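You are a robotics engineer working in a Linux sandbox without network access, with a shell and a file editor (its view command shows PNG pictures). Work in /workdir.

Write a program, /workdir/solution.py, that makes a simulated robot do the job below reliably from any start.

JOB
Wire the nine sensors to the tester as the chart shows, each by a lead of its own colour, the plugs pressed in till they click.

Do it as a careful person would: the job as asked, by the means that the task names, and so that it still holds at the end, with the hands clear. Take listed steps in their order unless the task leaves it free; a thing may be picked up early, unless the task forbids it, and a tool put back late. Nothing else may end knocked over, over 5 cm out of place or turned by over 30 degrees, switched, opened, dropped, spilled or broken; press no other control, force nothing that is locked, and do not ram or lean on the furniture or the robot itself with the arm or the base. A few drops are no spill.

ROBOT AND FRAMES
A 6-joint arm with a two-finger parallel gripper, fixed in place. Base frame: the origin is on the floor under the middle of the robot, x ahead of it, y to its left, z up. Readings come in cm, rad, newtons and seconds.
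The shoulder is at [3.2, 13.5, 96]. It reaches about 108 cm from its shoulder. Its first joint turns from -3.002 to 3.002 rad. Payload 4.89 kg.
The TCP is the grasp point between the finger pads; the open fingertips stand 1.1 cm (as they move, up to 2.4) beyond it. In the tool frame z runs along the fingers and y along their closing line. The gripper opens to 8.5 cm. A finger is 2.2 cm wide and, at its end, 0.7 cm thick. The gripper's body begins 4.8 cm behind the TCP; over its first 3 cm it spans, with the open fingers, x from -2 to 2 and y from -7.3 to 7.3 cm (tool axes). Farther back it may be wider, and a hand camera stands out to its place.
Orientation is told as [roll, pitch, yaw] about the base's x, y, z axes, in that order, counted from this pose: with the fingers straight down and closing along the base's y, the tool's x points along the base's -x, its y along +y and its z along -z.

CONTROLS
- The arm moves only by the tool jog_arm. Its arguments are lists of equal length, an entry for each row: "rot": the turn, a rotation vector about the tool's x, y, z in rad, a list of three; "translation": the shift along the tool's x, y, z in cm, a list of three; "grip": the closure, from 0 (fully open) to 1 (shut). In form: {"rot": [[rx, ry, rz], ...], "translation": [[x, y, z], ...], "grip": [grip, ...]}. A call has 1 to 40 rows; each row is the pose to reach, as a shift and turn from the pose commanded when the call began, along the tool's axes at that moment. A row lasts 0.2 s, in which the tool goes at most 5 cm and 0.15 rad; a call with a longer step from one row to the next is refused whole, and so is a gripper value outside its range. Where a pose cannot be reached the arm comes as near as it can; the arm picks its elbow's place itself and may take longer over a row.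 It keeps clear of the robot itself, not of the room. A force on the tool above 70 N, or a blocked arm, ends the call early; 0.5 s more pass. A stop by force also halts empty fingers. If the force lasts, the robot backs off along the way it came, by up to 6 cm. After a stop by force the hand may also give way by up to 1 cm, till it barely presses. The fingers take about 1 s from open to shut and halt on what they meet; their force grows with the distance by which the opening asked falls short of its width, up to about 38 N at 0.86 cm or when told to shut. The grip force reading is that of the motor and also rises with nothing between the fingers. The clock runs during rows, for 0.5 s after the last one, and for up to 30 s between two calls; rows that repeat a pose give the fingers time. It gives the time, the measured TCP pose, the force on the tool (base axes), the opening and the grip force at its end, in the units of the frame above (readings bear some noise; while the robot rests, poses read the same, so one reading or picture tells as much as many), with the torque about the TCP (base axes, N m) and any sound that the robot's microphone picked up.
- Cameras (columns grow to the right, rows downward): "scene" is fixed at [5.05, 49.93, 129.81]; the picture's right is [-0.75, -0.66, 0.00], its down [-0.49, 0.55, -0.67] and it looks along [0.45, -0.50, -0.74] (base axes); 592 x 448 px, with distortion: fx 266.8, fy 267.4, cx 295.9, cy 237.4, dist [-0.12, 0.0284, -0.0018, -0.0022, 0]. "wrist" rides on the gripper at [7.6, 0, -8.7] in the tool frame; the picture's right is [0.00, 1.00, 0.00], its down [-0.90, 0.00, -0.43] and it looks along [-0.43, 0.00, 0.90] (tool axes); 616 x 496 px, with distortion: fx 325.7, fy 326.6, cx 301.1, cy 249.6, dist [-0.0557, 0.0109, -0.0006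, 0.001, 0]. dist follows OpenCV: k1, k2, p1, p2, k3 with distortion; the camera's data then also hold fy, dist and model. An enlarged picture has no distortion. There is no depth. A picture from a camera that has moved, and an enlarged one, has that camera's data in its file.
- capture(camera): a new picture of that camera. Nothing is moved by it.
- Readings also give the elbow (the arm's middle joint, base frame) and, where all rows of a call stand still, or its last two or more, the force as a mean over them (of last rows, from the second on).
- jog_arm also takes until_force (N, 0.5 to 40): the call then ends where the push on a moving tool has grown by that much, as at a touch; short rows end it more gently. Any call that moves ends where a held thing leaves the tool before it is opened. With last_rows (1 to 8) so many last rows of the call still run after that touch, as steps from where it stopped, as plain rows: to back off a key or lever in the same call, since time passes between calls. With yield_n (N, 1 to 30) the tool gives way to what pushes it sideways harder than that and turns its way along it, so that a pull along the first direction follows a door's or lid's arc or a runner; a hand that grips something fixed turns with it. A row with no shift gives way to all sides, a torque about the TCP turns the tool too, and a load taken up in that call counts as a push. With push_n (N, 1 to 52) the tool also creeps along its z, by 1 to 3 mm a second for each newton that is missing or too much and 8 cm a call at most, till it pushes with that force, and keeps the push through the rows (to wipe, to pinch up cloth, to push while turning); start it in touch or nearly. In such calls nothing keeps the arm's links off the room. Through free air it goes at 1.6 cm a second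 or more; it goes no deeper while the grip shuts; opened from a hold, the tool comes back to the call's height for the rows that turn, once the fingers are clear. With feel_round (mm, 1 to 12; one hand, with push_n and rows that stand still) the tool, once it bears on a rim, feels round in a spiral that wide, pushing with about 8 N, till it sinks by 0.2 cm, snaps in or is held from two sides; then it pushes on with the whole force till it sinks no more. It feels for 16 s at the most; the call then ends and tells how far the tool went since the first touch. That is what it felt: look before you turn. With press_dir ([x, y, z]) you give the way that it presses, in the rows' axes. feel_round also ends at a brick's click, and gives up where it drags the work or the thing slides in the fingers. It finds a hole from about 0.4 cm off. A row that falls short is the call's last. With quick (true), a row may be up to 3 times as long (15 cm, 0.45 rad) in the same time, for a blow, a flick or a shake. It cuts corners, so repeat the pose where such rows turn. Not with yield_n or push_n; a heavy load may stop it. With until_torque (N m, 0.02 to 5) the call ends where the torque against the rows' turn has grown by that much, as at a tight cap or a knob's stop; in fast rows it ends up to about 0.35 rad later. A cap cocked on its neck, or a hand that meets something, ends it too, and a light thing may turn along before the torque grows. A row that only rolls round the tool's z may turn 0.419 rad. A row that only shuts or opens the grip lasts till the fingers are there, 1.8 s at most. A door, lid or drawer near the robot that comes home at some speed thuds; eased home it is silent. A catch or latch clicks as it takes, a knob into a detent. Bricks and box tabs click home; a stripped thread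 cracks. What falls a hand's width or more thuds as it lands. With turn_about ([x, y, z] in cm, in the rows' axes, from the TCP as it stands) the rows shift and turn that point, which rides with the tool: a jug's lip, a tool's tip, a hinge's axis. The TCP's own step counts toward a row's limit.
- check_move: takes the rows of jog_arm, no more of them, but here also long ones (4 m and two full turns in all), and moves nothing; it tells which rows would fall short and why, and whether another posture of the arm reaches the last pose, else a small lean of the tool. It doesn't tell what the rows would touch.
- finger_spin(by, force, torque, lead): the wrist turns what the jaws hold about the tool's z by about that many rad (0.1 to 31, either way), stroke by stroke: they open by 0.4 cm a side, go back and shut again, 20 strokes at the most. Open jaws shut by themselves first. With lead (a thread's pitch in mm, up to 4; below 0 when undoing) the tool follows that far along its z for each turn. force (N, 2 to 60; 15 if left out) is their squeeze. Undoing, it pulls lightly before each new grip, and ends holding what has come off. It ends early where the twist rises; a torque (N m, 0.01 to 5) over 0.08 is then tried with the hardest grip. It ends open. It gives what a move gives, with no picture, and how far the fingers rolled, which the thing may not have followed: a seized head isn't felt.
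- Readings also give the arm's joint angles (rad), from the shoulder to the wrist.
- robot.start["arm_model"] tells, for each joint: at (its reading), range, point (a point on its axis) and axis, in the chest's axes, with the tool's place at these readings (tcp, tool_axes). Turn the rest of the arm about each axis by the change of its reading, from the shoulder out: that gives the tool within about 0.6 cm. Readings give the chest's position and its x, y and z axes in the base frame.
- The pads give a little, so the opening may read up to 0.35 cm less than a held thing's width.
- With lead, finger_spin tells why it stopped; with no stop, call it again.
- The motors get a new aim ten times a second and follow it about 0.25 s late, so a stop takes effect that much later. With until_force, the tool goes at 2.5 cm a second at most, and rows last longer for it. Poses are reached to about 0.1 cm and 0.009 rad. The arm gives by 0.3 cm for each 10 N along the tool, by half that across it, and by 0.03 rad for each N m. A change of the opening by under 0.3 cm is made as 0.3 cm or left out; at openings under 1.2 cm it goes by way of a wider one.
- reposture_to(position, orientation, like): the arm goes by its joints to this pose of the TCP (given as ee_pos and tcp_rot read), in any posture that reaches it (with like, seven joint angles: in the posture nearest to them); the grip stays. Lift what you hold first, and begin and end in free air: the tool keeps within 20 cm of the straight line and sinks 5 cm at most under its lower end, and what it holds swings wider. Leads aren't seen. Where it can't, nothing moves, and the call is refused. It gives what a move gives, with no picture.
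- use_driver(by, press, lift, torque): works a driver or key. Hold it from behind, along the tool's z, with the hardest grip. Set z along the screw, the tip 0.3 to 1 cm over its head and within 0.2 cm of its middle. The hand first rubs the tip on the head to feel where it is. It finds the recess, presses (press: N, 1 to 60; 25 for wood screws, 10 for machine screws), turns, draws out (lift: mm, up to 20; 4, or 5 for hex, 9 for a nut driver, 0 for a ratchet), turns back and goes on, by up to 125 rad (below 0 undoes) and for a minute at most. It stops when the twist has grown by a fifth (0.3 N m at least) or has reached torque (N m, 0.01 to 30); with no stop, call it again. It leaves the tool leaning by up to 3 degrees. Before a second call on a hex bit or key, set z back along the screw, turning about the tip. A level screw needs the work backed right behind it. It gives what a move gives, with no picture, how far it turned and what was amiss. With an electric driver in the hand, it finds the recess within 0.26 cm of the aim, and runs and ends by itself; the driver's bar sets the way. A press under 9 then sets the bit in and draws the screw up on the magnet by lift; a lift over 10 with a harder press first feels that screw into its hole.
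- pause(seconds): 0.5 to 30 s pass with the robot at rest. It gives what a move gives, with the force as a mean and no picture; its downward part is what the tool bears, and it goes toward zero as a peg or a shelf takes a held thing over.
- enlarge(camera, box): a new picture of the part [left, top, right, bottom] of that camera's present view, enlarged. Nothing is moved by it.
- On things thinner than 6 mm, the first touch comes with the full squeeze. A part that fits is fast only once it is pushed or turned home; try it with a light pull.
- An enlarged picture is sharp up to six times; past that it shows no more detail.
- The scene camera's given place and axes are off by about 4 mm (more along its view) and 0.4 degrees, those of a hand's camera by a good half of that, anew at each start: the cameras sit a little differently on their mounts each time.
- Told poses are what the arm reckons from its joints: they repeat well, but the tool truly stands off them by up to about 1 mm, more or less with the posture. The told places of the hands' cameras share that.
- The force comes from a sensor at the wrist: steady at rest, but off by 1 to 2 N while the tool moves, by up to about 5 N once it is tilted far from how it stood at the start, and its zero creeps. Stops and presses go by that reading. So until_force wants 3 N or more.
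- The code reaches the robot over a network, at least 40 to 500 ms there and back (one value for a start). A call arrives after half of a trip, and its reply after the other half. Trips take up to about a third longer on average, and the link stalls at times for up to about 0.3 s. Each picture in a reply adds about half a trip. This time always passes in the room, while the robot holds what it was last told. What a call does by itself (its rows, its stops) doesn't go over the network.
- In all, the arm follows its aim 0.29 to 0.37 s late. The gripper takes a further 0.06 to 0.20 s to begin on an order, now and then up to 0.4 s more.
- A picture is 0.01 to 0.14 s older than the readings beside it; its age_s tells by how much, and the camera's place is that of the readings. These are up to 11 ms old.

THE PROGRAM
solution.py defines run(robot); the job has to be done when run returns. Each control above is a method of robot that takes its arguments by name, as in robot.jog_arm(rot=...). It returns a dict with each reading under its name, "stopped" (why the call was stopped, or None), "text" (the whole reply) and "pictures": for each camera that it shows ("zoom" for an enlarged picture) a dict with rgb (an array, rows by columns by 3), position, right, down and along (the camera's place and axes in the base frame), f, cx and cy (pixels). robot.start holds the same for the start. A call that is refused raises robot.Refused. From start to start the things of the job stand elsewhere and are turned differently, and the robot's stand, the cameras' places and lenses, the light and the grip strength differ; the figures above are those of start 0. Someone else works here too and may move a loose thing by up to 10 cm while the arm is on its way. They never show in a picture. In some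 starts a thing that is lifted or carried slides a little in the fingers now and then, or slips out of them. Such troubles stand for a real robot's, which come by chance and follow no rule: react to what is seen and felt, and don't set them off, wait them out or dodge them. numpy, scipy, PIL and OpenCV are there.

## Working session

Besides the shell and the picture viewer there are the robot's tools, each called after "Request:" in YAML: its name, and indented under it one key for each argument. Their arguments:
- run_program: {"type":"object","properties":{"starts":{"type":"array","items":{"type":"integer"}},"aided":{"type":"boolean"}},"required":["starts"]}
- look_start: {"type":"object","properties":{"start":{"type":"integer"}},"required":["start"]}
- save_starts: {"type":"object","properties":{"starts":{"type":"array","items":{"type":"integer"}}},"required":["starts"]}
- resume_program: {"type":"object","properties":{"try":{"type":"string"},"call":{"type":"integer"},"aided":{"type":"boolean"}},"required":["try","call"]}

Start 0 reads:
clock: 0.0
ee_pos: [47.11, 22.31, 101.8]
tcp_rot: [0.0, 0.0, 0.0]
ft_force: [0.0, 0.0, 0.0]
moment: [0.0, 0.0, 0.0]
width: 8.53
finger_force: 0.0
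joint angles: [0.208, -0.056, 0.0, 1.95, 1.894, 1.571, 0.206]
elbow: [3.49, 0.21, 138.41]
chest position: [-0.01, 0.01, 96.01]
chest axes: [[1.0, 0.0, 0.0], [0.0, 1.0, 0.0], [0.0, 0.0, 1.0]]
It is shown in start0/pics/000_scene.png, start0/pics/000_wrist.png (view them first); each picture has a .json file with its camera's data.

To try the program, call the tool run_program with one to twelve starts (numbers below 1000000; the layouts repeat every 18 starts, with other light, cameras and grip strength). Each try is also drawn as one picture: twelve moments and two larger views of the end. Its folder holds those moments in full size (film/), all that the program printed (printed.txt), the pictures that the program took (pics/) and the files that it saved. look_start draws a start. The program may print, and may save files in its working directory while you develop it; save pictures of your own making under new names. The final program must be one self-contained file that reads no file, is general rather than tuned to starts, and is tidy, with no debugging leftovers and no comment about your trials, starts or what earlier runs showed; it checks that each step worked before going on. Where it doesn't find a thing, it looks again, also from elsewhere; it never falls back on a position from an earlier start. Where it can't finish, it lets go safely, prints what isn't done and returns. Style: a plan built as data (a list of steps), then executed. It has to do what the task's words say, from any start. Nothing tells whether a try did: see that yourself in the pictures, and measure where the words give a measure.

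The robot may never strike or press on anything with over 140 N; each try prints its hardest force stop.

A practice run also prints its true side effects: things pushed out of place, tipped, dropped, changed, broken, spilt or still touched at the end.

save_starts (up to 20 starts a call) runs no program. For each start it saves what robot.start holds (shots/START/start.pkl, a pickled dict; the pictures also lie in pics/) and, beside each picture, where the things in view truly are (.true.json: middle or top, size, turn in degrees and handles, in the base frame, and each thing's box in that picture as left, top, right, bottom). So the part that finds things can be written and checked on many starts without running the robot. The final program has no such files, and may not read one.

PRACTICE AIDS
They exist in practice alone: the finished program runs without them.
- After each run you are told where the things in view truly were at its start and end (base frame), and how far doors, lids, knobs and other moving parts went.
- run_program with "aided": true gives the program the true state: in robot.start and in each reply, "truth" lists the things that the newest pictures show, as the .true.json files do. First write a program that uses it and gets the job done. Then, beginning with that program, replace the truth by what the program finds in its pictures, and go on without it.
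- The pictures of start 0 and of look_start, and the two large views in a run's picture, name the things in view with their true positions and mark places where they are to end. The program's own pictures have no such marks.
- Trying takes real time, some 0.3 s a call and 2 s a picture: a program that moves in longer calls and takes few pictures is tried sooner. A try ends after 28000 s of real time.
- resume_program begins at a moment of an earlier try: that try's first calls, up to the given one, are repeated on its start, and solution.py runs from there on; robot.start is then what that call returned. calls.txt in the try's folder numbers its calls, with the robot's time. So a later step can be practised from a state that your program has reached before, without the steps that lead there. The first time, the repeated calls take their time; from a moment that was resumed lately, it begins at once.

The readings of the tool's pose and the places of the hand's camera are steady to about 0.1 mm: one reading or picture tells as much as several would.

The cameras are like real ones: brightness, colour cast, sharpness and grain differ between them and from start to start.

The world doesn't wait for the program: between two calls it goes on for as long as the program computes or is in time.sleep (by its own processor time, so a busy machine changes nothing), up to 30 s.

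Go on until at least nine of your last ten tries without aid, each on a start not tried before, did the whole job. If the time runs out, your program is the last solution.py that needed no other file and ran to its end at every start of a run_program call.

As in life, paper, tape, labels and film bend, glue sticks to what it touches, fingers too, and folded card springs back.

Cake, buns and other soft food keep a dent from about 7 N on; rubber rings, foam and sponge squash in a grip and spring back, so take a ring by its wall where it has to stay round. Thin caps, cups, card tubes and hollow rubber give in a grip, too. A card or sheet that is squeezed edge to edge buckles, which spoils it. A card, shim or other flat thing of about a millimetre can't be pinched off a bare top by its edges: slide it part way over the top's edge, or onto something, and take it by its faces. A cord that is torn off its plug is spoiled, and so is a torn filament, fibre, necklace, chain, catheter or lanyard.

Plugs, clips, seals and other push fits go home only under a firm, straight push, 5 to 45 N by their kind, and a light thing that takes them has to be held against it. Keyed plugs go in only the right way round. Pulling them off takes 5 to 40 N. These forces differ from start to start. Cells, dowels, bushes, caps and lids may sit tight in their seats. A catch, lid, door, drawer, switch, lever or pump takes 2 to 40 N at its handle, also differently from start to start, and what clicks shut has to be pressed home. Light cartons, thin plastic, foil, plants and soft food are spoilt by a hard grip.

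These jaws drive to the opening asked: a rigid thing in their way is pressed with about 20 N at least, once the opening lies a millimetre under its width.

```bash
cd /workdir; ls -laR . | head -50; cat start0/pics/*.json; nproc; free -g; python3 -c "import cv2, scipy, numpy; print(cv2.__version__, scipy.__version__, numpy.__version__)"
```

```text
.:
total 16
drwxr-xr-x  4 agent agent 4096 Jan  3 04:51 .
drwxr-xr-x 22 root  root  4096 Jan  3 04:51 ..
drwxr-xr-x  2 agent agent 4096 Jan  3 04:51 pics
drwxr-xr-x  3 agent agent 4096 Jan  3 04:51 start0

./pics:
total 8
drwxr-xr-x 2 agent agent 4096 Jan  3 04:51 .
drwxr-xr-x 4 agent agent 4096 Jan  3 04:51 ..

./start0:
total 12
drwxr-xr-x 3 agent agent 4096 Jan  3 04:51 .
drwxr-xr-x 4 agent agent 4096 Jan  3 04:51 ..
drwxr-xr-x 2 agent agent 4096 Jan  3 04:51 pics

./start0/pics:
total 808
drwxr-xr-x 2 agent agent   4096 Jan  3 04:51 .
drwxr-xr-x 3 agent agent   4096 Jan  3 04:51 ..
-rw-r--r-- 1 agent agent    274 Jan  1  1970 000_scene.json
-rw-r--r-- 1 agent agent 441225 Jan  1  1970 000_scene.png
-rw-r--r-- 1 agent agent    270 Jan  1  1970 000_wrist.json
-rw-r--r-- 1 agent agent 365355 Jan  1  1970 000_wrist.png
{"position": [5.05, 49.93, 129.81], "right": [-0.7469, -0.6649, 0.0], "down": [-0.4939, 0.5548, -0.6695], "along": [0.4452, -0.5001, -0.7428], "f": 266.8, "cx": 295.9, "cy": 237.4, "fy": 267.4, "dist": [-0.12, 0.0284, -0.0018, -0.0022, 0], "model": "radial", "age_s": 0.082}{"position": [39.51, 22.36, 110.56], "right": [-0.0016, 1.0, 0.0004], "down": [0.903, 0.0012, 0.4296], "along": [0.4296, 0.0011, -0.9031], "f": 325.7, "cx": 301.1, "cy": 249.6, "fy": 326.6, "dist": [-0.0557, 0.0109, -0.0006, 0.001, 0], "model": "radial", "age_s": 0.051}2
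               total        used        free      shared  buff/cache   available
Mem:               3           0           3           0           0           3
Swap:              0           0           0
4.12.0 1.16.1 2.3.5
```

View /workdir/start0/pics/000_scene.png

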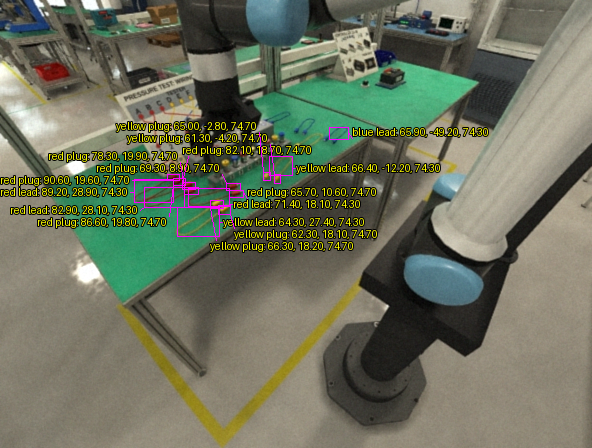

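View /workdir/start0/pics/000_wrist.png

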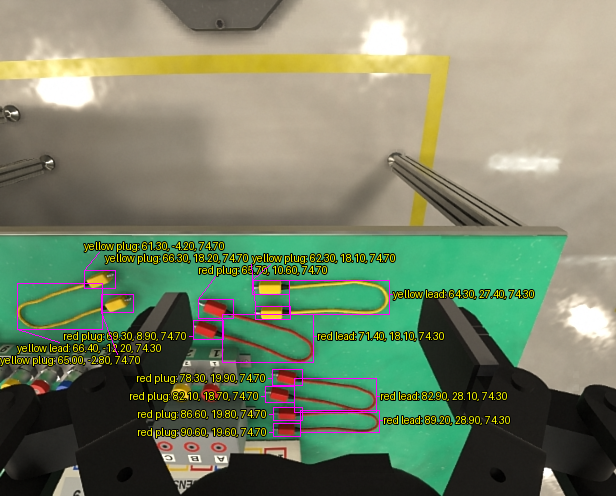

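Request:
save_starts:
  starts: [0,1,2,3,4,5,6,7,8,9,10,11,12,13,14,15,16,17]

```text
shots/0: start.pkl, pics/000_scene.true.json, pics/000_wrist.true.json
shots/1: start.pkl, pics/000_scene.true.json, pics/000_wrist.true.json
shots/2: start.pkl, pics/000_scene.true.json, pics/000_wrist.true.json
shots/3: start.pkl, pics/000_scene.true.json, pics/000_wrist.true.json
shots/4: start.pkl, pics/000_scene.true.json, pics/000_wrist.true.json
shots/5: start.pkl, pics/000_scene.true.json, pics/000_wrist.true.json
shots/6: start.pkl, pics/000_scene.true.json, pics/000_wrist.true.json
shots/7: start.pkl, pics/000_scene.true.json, pics/000_wrist.true.json
shots/8: start.pkl, pics/000_scene.true.json, pics/000_wrist.true.json
shots/9: start.pkl, pics/000_scene.true.json, pics/000_wrist.true.json
shots/10: start.pkl, pics/000_scene.true.json, pics/000_wrist.true.json
shots/11: start.pkl, pics/000_scene.true.json, pics/000_wrist.true.json
shots/12: start.pkl, pics/000_scene.true.json, pics/000_wrist.true.json
shots/13: start.pkl, pics/000_scene.true.json, pics/000_wrist.true.json
shots/14: start.pkl, pics/000_scene.true.json, pics/000_wrist.true.json
shots/15: start.pkl, pics/000_scene.true.json, pics/000_wrist.true.json
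shots/16: start.pkl, pics/000_scene.true.json, pics/000_wrist.true.json
shots/17: start.pkl, pics/000_scene.true.json, pics/000_wrist.true.json
```

Request:
look_start:
  start: 1

```text
clock: 0.0
ee_pos: [44.39, -14.93, 102.3]
tcp_rot: [-0.002, 0.0, 0.0]
ft_force: [0.0, 0.0, 0.0]
moment: [0.0, 0.0, 0.0]
width: 8.52
finger_force: 0.0
joint angles: [-0.702, -0.204, 0.0, 2.063, 1.861, 1.571, -0.702]
elbow: [-0.21, 6.1, 137.59]
chest position: [0.01, 0.01, 96.01]
chest axes: [[1.0, -0.0002, 0.0], [0.0002, 1.0, 0.0], [0.0, 0.0, 1.0]]
pictures: runs/002_start1/pics/000_scene.png, runs/002_start1/pics/000_wrist.png
```

```bash
cd /workdir; ls -R shots/0 runs; cat shots/0/pics/000_scene.true.json; echo; cat shots/0/pics/000_wrist.true.json; echo; python3 -c "
import pickle
d=pickle.load(open('shots/0/start.pkl','rb'))
for k,v in d.items():
    if k!='pictures': print(k,':',v)
for k,v in d['pictures'].items():
    print(k,{a:(b if a!='rgb' else b.shape) for a,b in v.items()})
"
```

```text
runs:
002_start1

runs/002_start1:
pics

runs/002_start1/pics:
000_scene.json
000_scene.png
000_wrist.json
000_wrist.png

shots/0:
pics
start.pkl

shots/0/pics:
000_scene.json
000_scene.png
000_scene.true.json
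000_wrist.json
000_wrist.png
000_wrist.true.json
{"time_s": 0.0, "things": [{"name": "red lead", "centre": [71.4, 18.1, 74.3], "corners": [[75.5, 22.1, 74.2], [72.5, 23.5, 74.2], [66.6, 12.5, 74.7], [70.2, 10.8, 74.7]], "top_z": 74.7, "box": [188, 188, 229, 206]}, {"name": "red plug", "centre": [65.7, 10.6, 74.7], "size": [1.4, 1.4, 4.8], "yaw": -117.0, "tilt": 90, "foot_top_z": [74.0, 75.4], "box": [229, 190, 243, 197]}, {"name": "red plug", "centre": [69.3, 8.9, 74.7], "size": [1.4, 1.4, 4.8], "yaw": -80.0, "tilt": 90, "foot_top_z": [74.0, 75.4], "box": [226, 183, 240, 190]}, {"name": "yellow lead", "centre": [64.3, 27.4, 74.3], "corners": [[66.3, 20.3, 74.7], [65.8, 33.2, 74.2], [62.9, 32.8, 74.2], [62.3, 20.3, 74.7]], "top_z": 74.7, "box": [177, 207, 219, 236]}, {"name": "yellow plug", "centre": [62.3, 18.1, 74.7], "size": [1.4, 1.4, 4.8], "yaw": -91.0, "tilt": 90, "foot_top_z": [74.0, 75.4], "box": [218, 205, 230, 214]}, {"name": "yellow plug", "centre": [66.3, 18.2, 74.7], "size": [1.4, 1.4, 4.8], "yaw": -55.0, "tilt": 90, "foot_top_z": [74.0, 75.4], "box": [210, 200, 223, 208]}, {"name": "blue lead", "centre": [65.9, -49.2, 74.3], "corners": [[68.2, -54.6, 74.2], [66.5, -41.8, 74.7], [62.6, -42.6, 74.7], [65.4, -55.2, 74.2]], "top_z": 74.7, "box": [329, 127, 348, 139]}, {"name": "red lead", "centre": [82.9, 28.1, 74.3], "corners": [[86.1, 33.2, 74.2], [83.2, 33.7, 74.2], [78.9, 22.0, 74.7], [82.7, 20.7, 74.7]], "top_z": 74.7, "box": [144, 187, 184, 207]}, {"name": "red plug", "centre": [78.3, 19.9, 74.7], "size": [1.4, 1.4, 4.8], "yaw": -134.0, "tilt": 90, "foot_top_z": [74.0, 75.4], "box": [184, 187, 198, 194]}, {"name": "red plug", "centre": [82.1, 18.7, 74.7], "size": [1.4, 1.4, 4.8], "yaw": 93.0, "tilt": 90, "foot_top_z": [74.0, 75.4], "box": [182, 182, 195, 189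]}, {"name": "yellow lead", "centre": [66.4, -12.2, 74.3], "corners": [[69.5, -17.2, 74.2], [65.8, -4.8, 74.7], [62.0, -6.3, 74.7], [66.9, -18.2, 74.2]], "top_z": 74.7, "box": [269, 156, 292, 175]}, {"name": "yellow plug", "centre": [61.3, -4.2, 74.7], "size": [1.4, 1.4, 4.8], "yaw": -66.0, "tilt": 90, "foot_top_z": [74.0, 75.4], "box": [274, 174, 280, 183]}, {"name": "yellow plug", "centre": [65.0, -2.8, 74.7], "size": [1.4, 1.4, 4.8], "yaw": -1.0, "tilt": 90, "foot_top_z": [74.0, 75.4], "box": [263, 172, 270, 180]}, {"name": "red lead", "centre": [89.2, 28.9, 74.3], "corners": [[91.5, 34.2, 74.2], [88.2, 34.4, 74.2], [86.7, 22.0, 74.7], [90.7, 21.8, 74.7]], "top_z": 74.7, "box": [134, 179, 173, 202]}, {"name": "red plug", "centre": [86.6, 19.8, 74.7], "size": [1.4, 1.4, 4.8], "yaw": 45.0, "tilt": 90, "foot_top_z": [74.0, 75.4], "box": [173, 178, 185, 185]}, {"name": "red plug", "centre": [90.6, 19.6, 74.7], "size": [1.4, 1.4, 4.8], "yaw": -62.0, "tilt": 90, "foot_top_z": [74.0, 75.4], "box": [167, 174, 179, 180]}]}
{"time_s": 0.0, "things": [{"name": "red lead", "centre": [71.4, 18.1, 74.3], "corners": [[75.5, 22.1, 74.2], [72.5, 23.5, 74.2], [66.6, 12.5, 74.7], [70.2, 10.8, 74.7]], "top_z": 74.7, "box": [222, 314, 313, 362]}, {"name": "red plug", "centre": [65.7, 10.6, 74.7], "size": [1.4, 1.4, 4.8], "yaw": -117.0, "tilt": 90, "foot_top_z": [74.0, 75.4], "box": [198, 299, 233, 318]}, {"name": "red plug", "centre": [69.3, 8.9, 74.7], "size": [1.4, 1.4, 4.8], "yaw": -80.0, "tilt": 90, "foot_top_z": [74.0, 75.4], "box": [193, 320, 223, 339]}, {"name": "yellow lead", "centre": [64.3, 27.4, 74.3], "corners": [[66.3, 20.3, 74.7], [65.8, 33.2, 74.2], [62.9, 32.8, 74.2], [62.3, 20.3, 74.7]], "top_z": 74.7, "box": [289, 280, 389, 314]}, {"name": "yellow plug", "centre": [62.3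, 18.1, 74.7], "size": [1.4, 1.4, 4.8], "yaw": -91.0, "tilt": 90, "foot_top_z": [74.0, 75.4], "box": [252, 280, 289, 294]}, {"name": "yellow plug", "centre": [66.3, 18.2, 74.7], "size": [1.4, 1.4, 4.8], "yaw": -55.0, "tilt": 90, "foot_top_z": [74.0, 75.4], "box": [255, 306, 290, 319]}, {"name": "blue lead", "centre": [65.9, -49.2, 74.3], "corners": [[68.2, -54.6, 74.2], [66.5, -41.8, 74.7], [62.6, -42.6, 74.7], [65.4, -55.2, 74.2]], "top_z": 74.7}, {"name": "red lead", "centre": [82.9, 28.1, 74.3], "corners": [[86.1, 33.2, 74.2], [83.2, 33.7, 74.2], [78.9, 22.0, 74.7], [82.7, 20.7, 74.7]], "top_z": 74.7, "box": [294, 378, 376, 412]}, {"name": "red plug", "centre": [78.3, 19.9, 74.7], "size": [1.4, 1.4, 4.8], "yaw": -134.0, "tilt": 90, "foot_top_z": [74.0, 75.4], "box": [272, 369, 302, 385]}, {"name": "red plug", "centre": [82.1, 18.7, 74.7], "size": [1.4, 1.4, 4.8], "yaw": 93.0, "tilt": 90, "foot_top_z": [74.0, 75.4], "box": [265, 386, 294, 402]}, {"name": "yellow lead", "centre": [66.4, -12.2, 74.3], "corners": [[69.5, -17.2, 74.2], [65.8, -4.8, 74.7], [62.0, -6.3, 74.7], [66.9, -18.2, 74.2]], "top_z": 74.7, "box": [17, 283, 102, 329]}, {"name": "yellow plug", "centre": [61.3, -4.2, 74.7], "size": [1.4, 1.4, 4.8], "yaw": -66.0, "tilt": 90, "foot_top_z": [74.0, 75.4], "box": [84, 270, 115, 288]}, {"name": "yellow plug", "centre": [65.0, -2.8, 74.7], "size": [1.4, 1.4, 4.8], "yaw": -1.0, "tilt": 90, "foot_top_z": [74.0, 75.4], "box": [101, 294, 133, 312]}, {"name": "red lead", "centre": [89.2, 28.9, 74.3], "corners": [[91.5, 34.2, 74.2], [88.2, 34.4, 74.2], [86.7, 22.0, 74.7], [90.7, 21.8, 74.7]], "top_z": 74.7, "box": [300, 410, 379, 432]}, {"name": "red plug", "centre": [86.6, 19.8, 74.7], "size": [1.4, 1.4, 4.8], "yaw": 45.0, "tilt": 90, "foot_top_z": [74.0, 75.4], "box":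 [273, 407, 302, 420]}, {"name": "red plug", "centre": [90.6, 19.6, 74.7], "size": [1.4, 1.4, 4.8], "yaw": -62.0, "tilt": 90, "foot_top_z": [74.0, 75.4], "box": [273, 423, 300, 436]}]}
stopped : None
text : clock: 0.0
ee_pos: [47.11, 22.31, 101.8]
tcp_rot: [0.0, 0.0, 0.0]
ft_force: [0.0, 0.0, 0.0]
moment: [0.0, 0.0, 0.0]
width: 8.53
finger_force: 0.0
joint angles: [0.208, -0.056, 0.0, 1.95, 1.894, 1.571, 0.206]
elbow: [3.49, 0.21, 138.41]
chest position: [-0.01, 0.01, 96.01]
chest axes: [[1.0, 0.0, 0.0], [0.0, 1.0, 0.0], [0.0, 0.0, 1.0]]
clock : 0.0
ee_pos : [47.11, 22.31, 101.8]
tcp_rot : [0.0, 0.0, 0.0]
ft_force : [0.0, 0.0, 0.0]
moment : [0.0, 0.0, 0.0]
width : 8.53
finger_force : 0.0
joint angles : [0.208, -0.056, 0.0, 1.95, 1.894, 1.571, 0.206]
elbow : [3.49, 0.21, 138.41]
chest position : [-0.01, 0.01, 96.01]
chest axes : [[1.0, 0.0, 0.0], [0.0, 1.0, 0.0], [0.0, 0.0, 1.0]]
arm_model : {'at': [0.20717, -0.05585, 0.0, 1.94918, 1.89351, 1.57149, 0.20647], 'range': [[-2.96706, 2.96706], [-1.65806, 1.95477], [0.0, 0.0], [0.03491, 2.86234], [-1.15192, 4.76475], [-2.96706, 2.96706], [-3.05433, 3.05433]], 'point': [[6.0, 0.0, 0.0], [3.16, 13.51, 0.0], [3.16, 13.51, 0.0], [3.54, 0.2, 42.43], [39.92, 7.84, 30.01], [37.31, 20.27, 30.01], [47.1, 22.32, 20.01]], 'axis': [[0.0, 0.0, 1.0], [-0.2057, 0.9786, 0.0], [0.0, 0.0, 0.0], [-0.2057, 0.9786, 0.0], [0.2057, -0.9786, 0.0], [-0.9786, -0.2057, -0.0001], [0.0002, -0.0007, -1.0]], 'slides': [False, False, False, False, False, False, False], 'tcp': [47.1, 22.31, 5.8], 'tool_axes': [[-1.0, -0.0007, -0.0002], [-0.0007, 1.0, -0.0007], [0.0002, -0.0007, -1.0]]}
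scene {'position': array([  5.05,  49.93, 129.81]), 'right': array([-0.7469, -0.6649,  0.    ]), 'down': array([-0.4939,  0.5548, -0.6695]), 'along': array([ 0.4452, -0.5001, -0.7428]), 'f': 266.8, 'cx': 295.9, 'cy': 237.4, 'fy': 267.4, 'dist': array([-0.12  ,  0.0284, -0.0018, -0.0022,  0.    ]), 'model': 'radial', 'age_s': 0.082, 'rgb': (448, 592, 3)}
wrist {'position': array([ 39.51,  22.36, 110.56]), 'right': array([-1.6e-03,  1.0e+00,  4.0e-04]), 'down': array([0.903 , 0.0012, 0.4296]), 'along': array([ 0.4296,  0.0011, -0.9031]), 'f': 325.7, 'cx': 301.1, 'cy': 249.6, 'fy': 326.6, 'dist': array([-0.0557,  0.0109, -0.0006,  0.001 ,  0.    ]), 'model': 'radial', 'age_s': 0.051, 'rgb': (496, 616, 3)}
```

View /workdir/runs/002_start1/pics/000_scene.png

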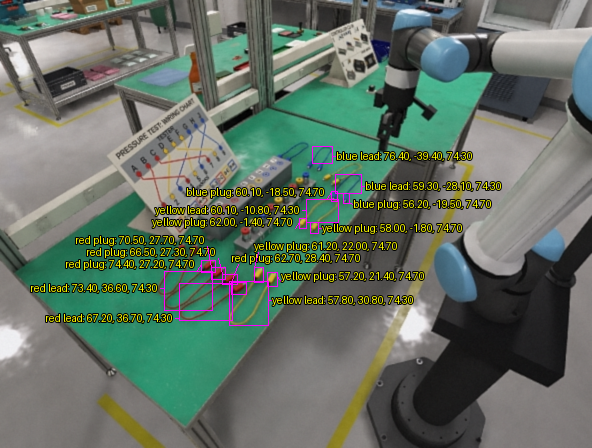

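View /workdir/runs/002_start1/pics/000_wrist.png

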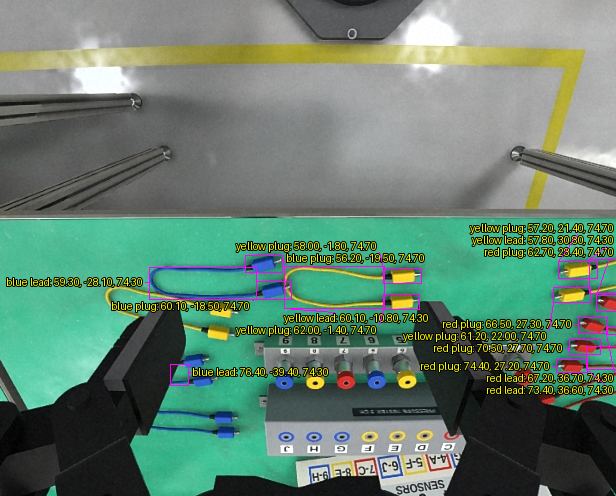

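```bash
cd /workdir; mkdir -p tmp; python3 -c "
import pickle, numpy as np, cv2
for cam in ['scene','wrist']:
  for g in range(2):
    ims=[]
    for s in range(9*g,9*g+9):
        d=pickle.load(open(f'shots/{s}/start.pkl','rb'))
        im=d['pictures'][cam]['rgb'].copy()
        cv2.putText(im,str(s),(10,30),0,1,(255,255,0),2)
        ims.append(im)
    M=np.vstack([np.hstack(ims[i*3:i*3+3]) for i in range(3)])
    cv2.imwrite(f'tmp/all_{cam}{g}.png',M[...,::-1])
import json
for s in range(18):
    d=pickle.load(open(f'shots/{s}/start.pkl','rb'))
    print(s,d['ee_pos'],d['tcp_rot'],d['joint angles'],d['chest position'])
    for c in d['pictures']:
        p=d['pictures'][c]; print('   ',c,p['position'],p['along'],p['f'],p['cx'],p['cy'],p['rgb'].shape,p.get('dist'))
    names=set()
    for c in ['scene','wrist']:
        for t in json.load(open(f'shots/{s}/pics/000_{c}.true.json'))['things']: names.add(t['name'])
    print('   ',names)
"
```

```text
0 [47.11, 22.31, 101.8] [0.0, 0.0, 0.0] [0.208, -0.056, 0.0, 1.95, 1.894, 1.571, 0.206] [-0.01, 0.01, 96.01]
    scene [  5.05  49.93 129.81] [ 0.4452 -0.5001 -0.7428] 266.8 295.9 237.4 (448, 592, 3) [-0.12    0.0284 -0.0018 -0.0022  0.    ]
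    wrist [ 39.51  22.36 110.56] [ 0.4296  0.0011 -0.9031] 325.7 301.1 249.6 (496, 616, 3) [-0.0557  0.0109 -0.0006  0.001   0.    ]
    {'red plug', 'red lead', 'yellow lead', 'yellow plug', 'blue lead'}
1 [44.39, -14.93, 102.3] [-0.002, 0.0, 0.0] [-0.702, -0.204, 0.0, 2.063, 1.861, 1.571, -0.702] [0.01, 0.01, 96.01]
    scene [ 22.04  64.92 145.81] [ 0.3826 -0.5926 -0.7089] 341.8 295.9 237.4 (448, 592, 3) [-0.12    0.0284 -0.0018 -0.0022  0.    ]
    wrist [ 36.86 -14.85 111.09] [ 0.4303 -0.0019 -0.9027] 325.7 301.1 249.6 (496, 616, 3) [-0.0557  0.0109 -0.0006  0.001   0.    ]
    {'red plug', 'red lead', 'yellow lead', 'yellow plug', 'blue lead', 'blue plug'}
2 [40.73, 25.26, 109.96] [0.001, -0.002, 0.0] [0.312, -0.197, 0.0, 1.857, 1.663, 1.571, 0.311] [0.0, 0.01, 96.01]
    scene [ 22.04 -49.93 145.8 ] [ 0.3261  0.5666 -0.7567] 333.2 295.9 237.4 (448, 592, 3) [-0.12    0.0284 -0.0018 -0.0022  0.    ]
    wrist [ 33.17  25.32 118.71] [ 4.316e-01  9.000e-04 -9.021e-01] 325.7 301.1 249.6 (496, 616, 3) [-0.0557  0.0109 -0.0006  0.001   0.    ]
    {'red plug', 'red lead', 'yellow lead', 'yellow plug', 'blue lead', 'blue plug'}
3 [53.51, -9.83, 100.67] [0.0, 0.0, 0.0] [-0.483, -0.003, 0.0, 1.929, 1.927, 1.571, -0.483] [0.01, 0.0, 96.0]
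    scene [  5.09  49.93 129.86] [ 0.7438 -0.5892 -0.3155] 281.4 295.9 237.4 (448, 592, 3) [-0.12    0.0284 -0.0018 -0.0022  0.    ]
    wrist [ 45.98  -9.77 109.41] [ 4.314e-01  2.000e-04 -9.022e-01] 325.7 301.1 249.6 (496, 616, 3) [-0.0557  0.0109 -0.0006  0.001   0.    ]
    {'red plug', 'red lead', 'yellow lead', 'yellow plug', 'blue lead', 'blue plug'}
4 [31.44, 42.13, 111.1] [0.0, 0.0, 0.0] [0.752, -0.04, 0.0, 1.691, 1.651, 1.571, 0.752] [-0.01, -0.03, 96.0]
    scene [ 40.03 -49.92 145.81] [ 0.2573  0.6193 -0.7418] 291.4 295.9 237.4 (448, 592, 3) [-0.12    0.0284 -0.0018 -0.0022  0.    ]
    wrist [ 23.91  42.19 119.87] [ 4.290e-01 -4.000e-04 -9.033e-01] 325.7 301.1 249.6 (496, 616, 3) [-0.0557  0.0109 -0.0006  0.001   0.    ]
    {'red plug', 'red lead', 'yellow lead', 'yellow plug', 'blue lead', 'blue plug'}
5 [3.03, 64.15, 105.1] [0.0, 0.0, 0.0] [1.407, 0.34, 0.0, 1.405, 1.745, 1.571, 1.407] [0.01, -0.01, 95.99]
    scene [  5.04 -64.9  145.84] [ 0.321  0.817 -0.479] 339.2 295.9 237.4 (448, 592, 3) [-0.12    0.0284 -0.0018 -0.0022  0.    ]
    wrist [ -4.5   64.17 113.86] [ 4.294e-01  8.000e-04 -9.031e-01] 325.7 301.1 249.6 (496, 616, 3) [-0.0557  0.0109 -0.0006  0.001   0.    ]
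    {'red plug', 'red lead', 'yellow lead', 'yellow plug', 'blue lead', 'blue plug'}
6 [38.78, -29.79, 105.27] [0.0, 0.0, 0.0] [-1.045, -0.143, 0.0, 1.934, 1.792, 1.571, -1.045] [0.0, -0.01, 96.01]
    scene [ 40.02 -64.95 145.79] [ 0.2083  0.3846 -0.8993] 270.7 295.9 237.4 (448, 592, 3) [-0.12    0.0284 -0.0018 -0.0022  0.    ]
    wrist [ 31.26 -29.74 114.06] [ 4.297e-01 -5.000e-04 -9.029e-01] 325.7 301.1 249.6 (496, 616, 3) [-0.0557  0.0109 -0.0006  0.001   0.    ]
    {'red plug', 'red lead', 'yellow lead', 'yellow plug', 'blue lead', 'blue plug'}
7 [44.65, 33.35, 103.53] [0.0, 0.0, 0.0] [0.447, 0.037, 0.0, 1.812, 1.848, 1.571, 0.447] [-0.0, 0.01, 96.0]
    scene [  5.08 -64.94 129.82] [ 0.6181  0.4989 -0.6075] 312.8 295.9 237.4 (448, 592, 3) [-0.12    0.0284 -0.0018 -0.0022  0.    ]
    wrist [ 37.11  33.4  112.31] [ 4.288e-01  4.000e-04 -9.034e-01] 325.7 301.1 249.6 (496, 616, 3) [-0.0557  0.0109 -0.0006  0.001   0.    ]
    {'red plug', 'red lead', 'yellow lead', 'yellow plug', 'blue lead', 'blue plug'}
8 [57.1, -20.73, 110.99] [0.0, 0.0, 0.0] [-0.63, 0.105, 0.0, 1.545, 1.649, 1.571, -0.63] [-0.0, -0.0, 96.0]
    scene [  5.08 -64.98 145.81] [ 0.6592  0.1921 -0.7271] 300.7 295.9 237.4 (448, 592, 3) [-0.12    0.0284 -0.0018 -0.0022  0.    ]
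    wrist [ 49.54 -20.69 119.76] [ 4.300e-01 -5.000e-04 -9.028e-01] 325.7 301.1 249.6 (496, 616, 3) [-0.0557  0.0109 -0.0006  0.001   0.    ]
    {'red plug', 'red lead', 'yellow lead', 'yellow plug', 'blue lead', 'blue plug'}
9 [52.59, 13.86, 107.09] [0.0, 0.0, 0.0] [0.01, -0.042, 0.0, 1.796, 1.754, 1.571, 0.01] [-0.01, 0.0, 96.02]
    scene [  5.08  49.93 129.84] [ 0.6757 -0.5591 -0.4804] 356.9 295.9 237.4 (448, 592, 3) [-0.12    0.0284 -0.0018 -0.0022  0.    ]
    wrist [ 45.06  13.91 115.89] [ 4.296e-01  4.000e-04 -9.030e-01] 325.7 301.1 249.6 (496, 616, 3) [-0.0557  0.0109 -0.0006  0.001   0.    ]
    {'red plug', 'red lead', 'yellow lead', 'yellow plug', 'blue lead', 'blue plug'}
10 [39.18, -21.1, 110.72] [0.0, 0.001, 0.0] [-0.913, -0.29, 0.0, 1.906, 1.614, 1.571, -0.915] [0.0, -0.01, 95.98]
    scene [ 22.04  49.91 145.83] [ 0.3849 -0.7155 -0.583 ] 315.4 295.9 237.4 (448, 592, 3) [-0.12    0.0284 -0.0018 -0.0022  0.    ]
    wrist [ 31.65 -21.06 119.52] [ 0.4293  0.001  -0.9031] 325.7 301.1 249.6 (496, 616, 3) [-0.0557  0.0109 -0.0006  0.001   0.    ]
    {'red plug', 'red lead', 'yellow lead', 'yellow plug', 'blue lead', 'blue plug'}
11 [54.77, 11.74, 103.59] [0.0, 0.002, -0.002] [-0.033, 0.016, 0.0, 1.831, 1.847, 1.571, -0.031] [-0.0, -0.01, 96.01]
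    scene [ 22.05 -64.91 129.83] [ 0.3944  0.7294 -0.5589] 348.3 295.9 237.4 (448, 592, 3) [-0.12    0.0284 -0.0018 -0.0022  0.    ]
    wrist [ 47.25  11.82 112.36] [ 4.305e-01 -7.000e-04 -9.026e-01] 325.7 301.1 249.6 (496, 616, 3) [-0.0557  0.0109 -0.0006  0.001   0.    ]
    {'red plug', 'red lead', 'yellow lead', 'yellow plug', 'blue lead', 'blue plug'}
12 [39.16, -48.12, 101.71] [0.0, 0.0, 0.0] [-1.199, 0.223, 0.0, 1.646, 1.871, 1.571, -1.199] [0.0, -0.0, 96.0]
    scene [ 22.06  64.92 145.82] [ 0.4627 -0.6096 -0.6436] 338.9 295.9 237.4 (448, 592, 3) [-0.12    0.0284 -0.0018 -0.0022  0.    ]
    wrist [ 31.61 -48.08 110.45] [ 4.306e-01 -8.000e-04 -9.026e-01] 325.7 301.1 249.6 (496, 616, 3) [-0.0557  0.0109 -0.0006  0.001   0.    ]
    {'red plug', 'red lead', 'yellow lead', 'yellow plug', 'blue lead', 'blue plug'}
13 [46.08, -43.59, 105.37] [0.0, 0.002, 0.0] [-1.054, 0.22, 0.0, 1.553, 1.772, 1.573, -1.056] [-0.0, 0.02, 95.98]
    scene [ 40.06  64.92 145.83] [ 0.467  -0.6806 -0.5646] 281.9 295.9 237.4 (448, 592, 3) [-0.12    0.0284 -0.0018 -0.0022  0.    ]
    wrist [ 38.57 -43.52 114.15] [ 0.4283  0.     -0.9037] 325.7 301.1 249.6 (496, 616, 3) [-0.0557  0.0109 -0.0006  0.001   0.    ]
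    {'red plug', 'red lead', 'yellow lead', 'yellow plug', 'blue lead', 'blue plug'}
14 [58.49, -8.49, 111.05] [0.0, 0.0, -0.002] [-0.414, 0.056, 0.0, 1.595, 1.651, 1.571, -0.414] [0.0, 0.01, 96.01]
    scene [  5.07 -49.93 145.81] [ 0.5025  0.5409 -0.6744] 311.5 295.9 237.4 (448, 592, 3) [-0.12    0.0284 -0.0018 -0.0022  0.    ]
    wrist [ 50.94  -8.41 119.83] [ 0.4303 -0.001  -0.9027] 325.7 301.1 249.6 (496, 616, 3) [-0.0557  0.0109 -0.0006  0.001   0.    ]
    {'red plug', 'red lead', 'yellow lead', 'yellow plug', 'blue lead', 'blue plug'}
15 [61.31, 12.39, 105.9] [0.0, 0.001, 0.0] [-0.017, 0.159, 0.0, 1.613, 1.77, 1.571, -0.017] [-0.01, -0.0, 96.0]
    scene [ 40.08 -49.95 129.83] [ 0.7071  0.3379 -0.6212] 309.5 295.9 237.4 (448, 592, 3) [-0.12    0.0284 -0.0018 -0.0022  0.    ]
    wrist [ 53.8   12.46 114.67] [ 4.284e-01 -2.000e-04 -9.036e-01] 325.7 301.1 249.6 (496, 616, 3) [-0.0557  0.0109 -0.0006  0.001   0.    ]
    {'red plug', 'red lead', 'yellow lead', 'yellow plug', 'blue lead', 'blue plug'}
16 [43.92, 46.21, 102.95] [0.0, 0.0, 0.0] [0.658, 0.246, 0.0, 1.585, 1.831, 1.571, 0.658] [0.0, -0.01, 96.01]
    scene [ 40.06 -49.94 129.81] [ 0.4756  0.512  -0.7153] 303.1 295.9 237.4 (448, 592, 3) [-0.12    0.0284 -0.0018 -0.0022  0.    ]
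    wrist [ 36.39  46.28 111.72] [ 4.309e-01  1.000e-04 -9.024e-01] 325.7 301.1 249.6 (496, 616, 3) [-0.0557  0.0109 -0.0006  0.001   0.    ]
    {'red plug', 'red lead', 'yellow lead', 'yellow plug', 'blue lead', 'blue plug'}
17 [42.2, 17.59, 105.6] [0.0, 0.0, 0.0] [0.113, -0.25, 0.0, 2.011, 1.759, 1.571, 0.113] [0.0, -0.02, 95.99]
    scene [  5.09  49.97 129.82] [ 0.7354 -0.2412 -0.6333] 270.2 295.9 237.4 (448, 592, 3) [-0.12    0.0284 -0.0018 -0.0022  0.    ]
    wrist [ 34.66  17.68 114.36] [ 0.4299 -0.0019 -0.9029] 325.7 301.1 249.6 (496, 616, 3) [-0.0557  0.0109 -0.0006  0.001   0.    ]
    {'red plug', 'red lead', 'yellow lead', 'yellow plug', 'blue lead', 'blue plug'}
```

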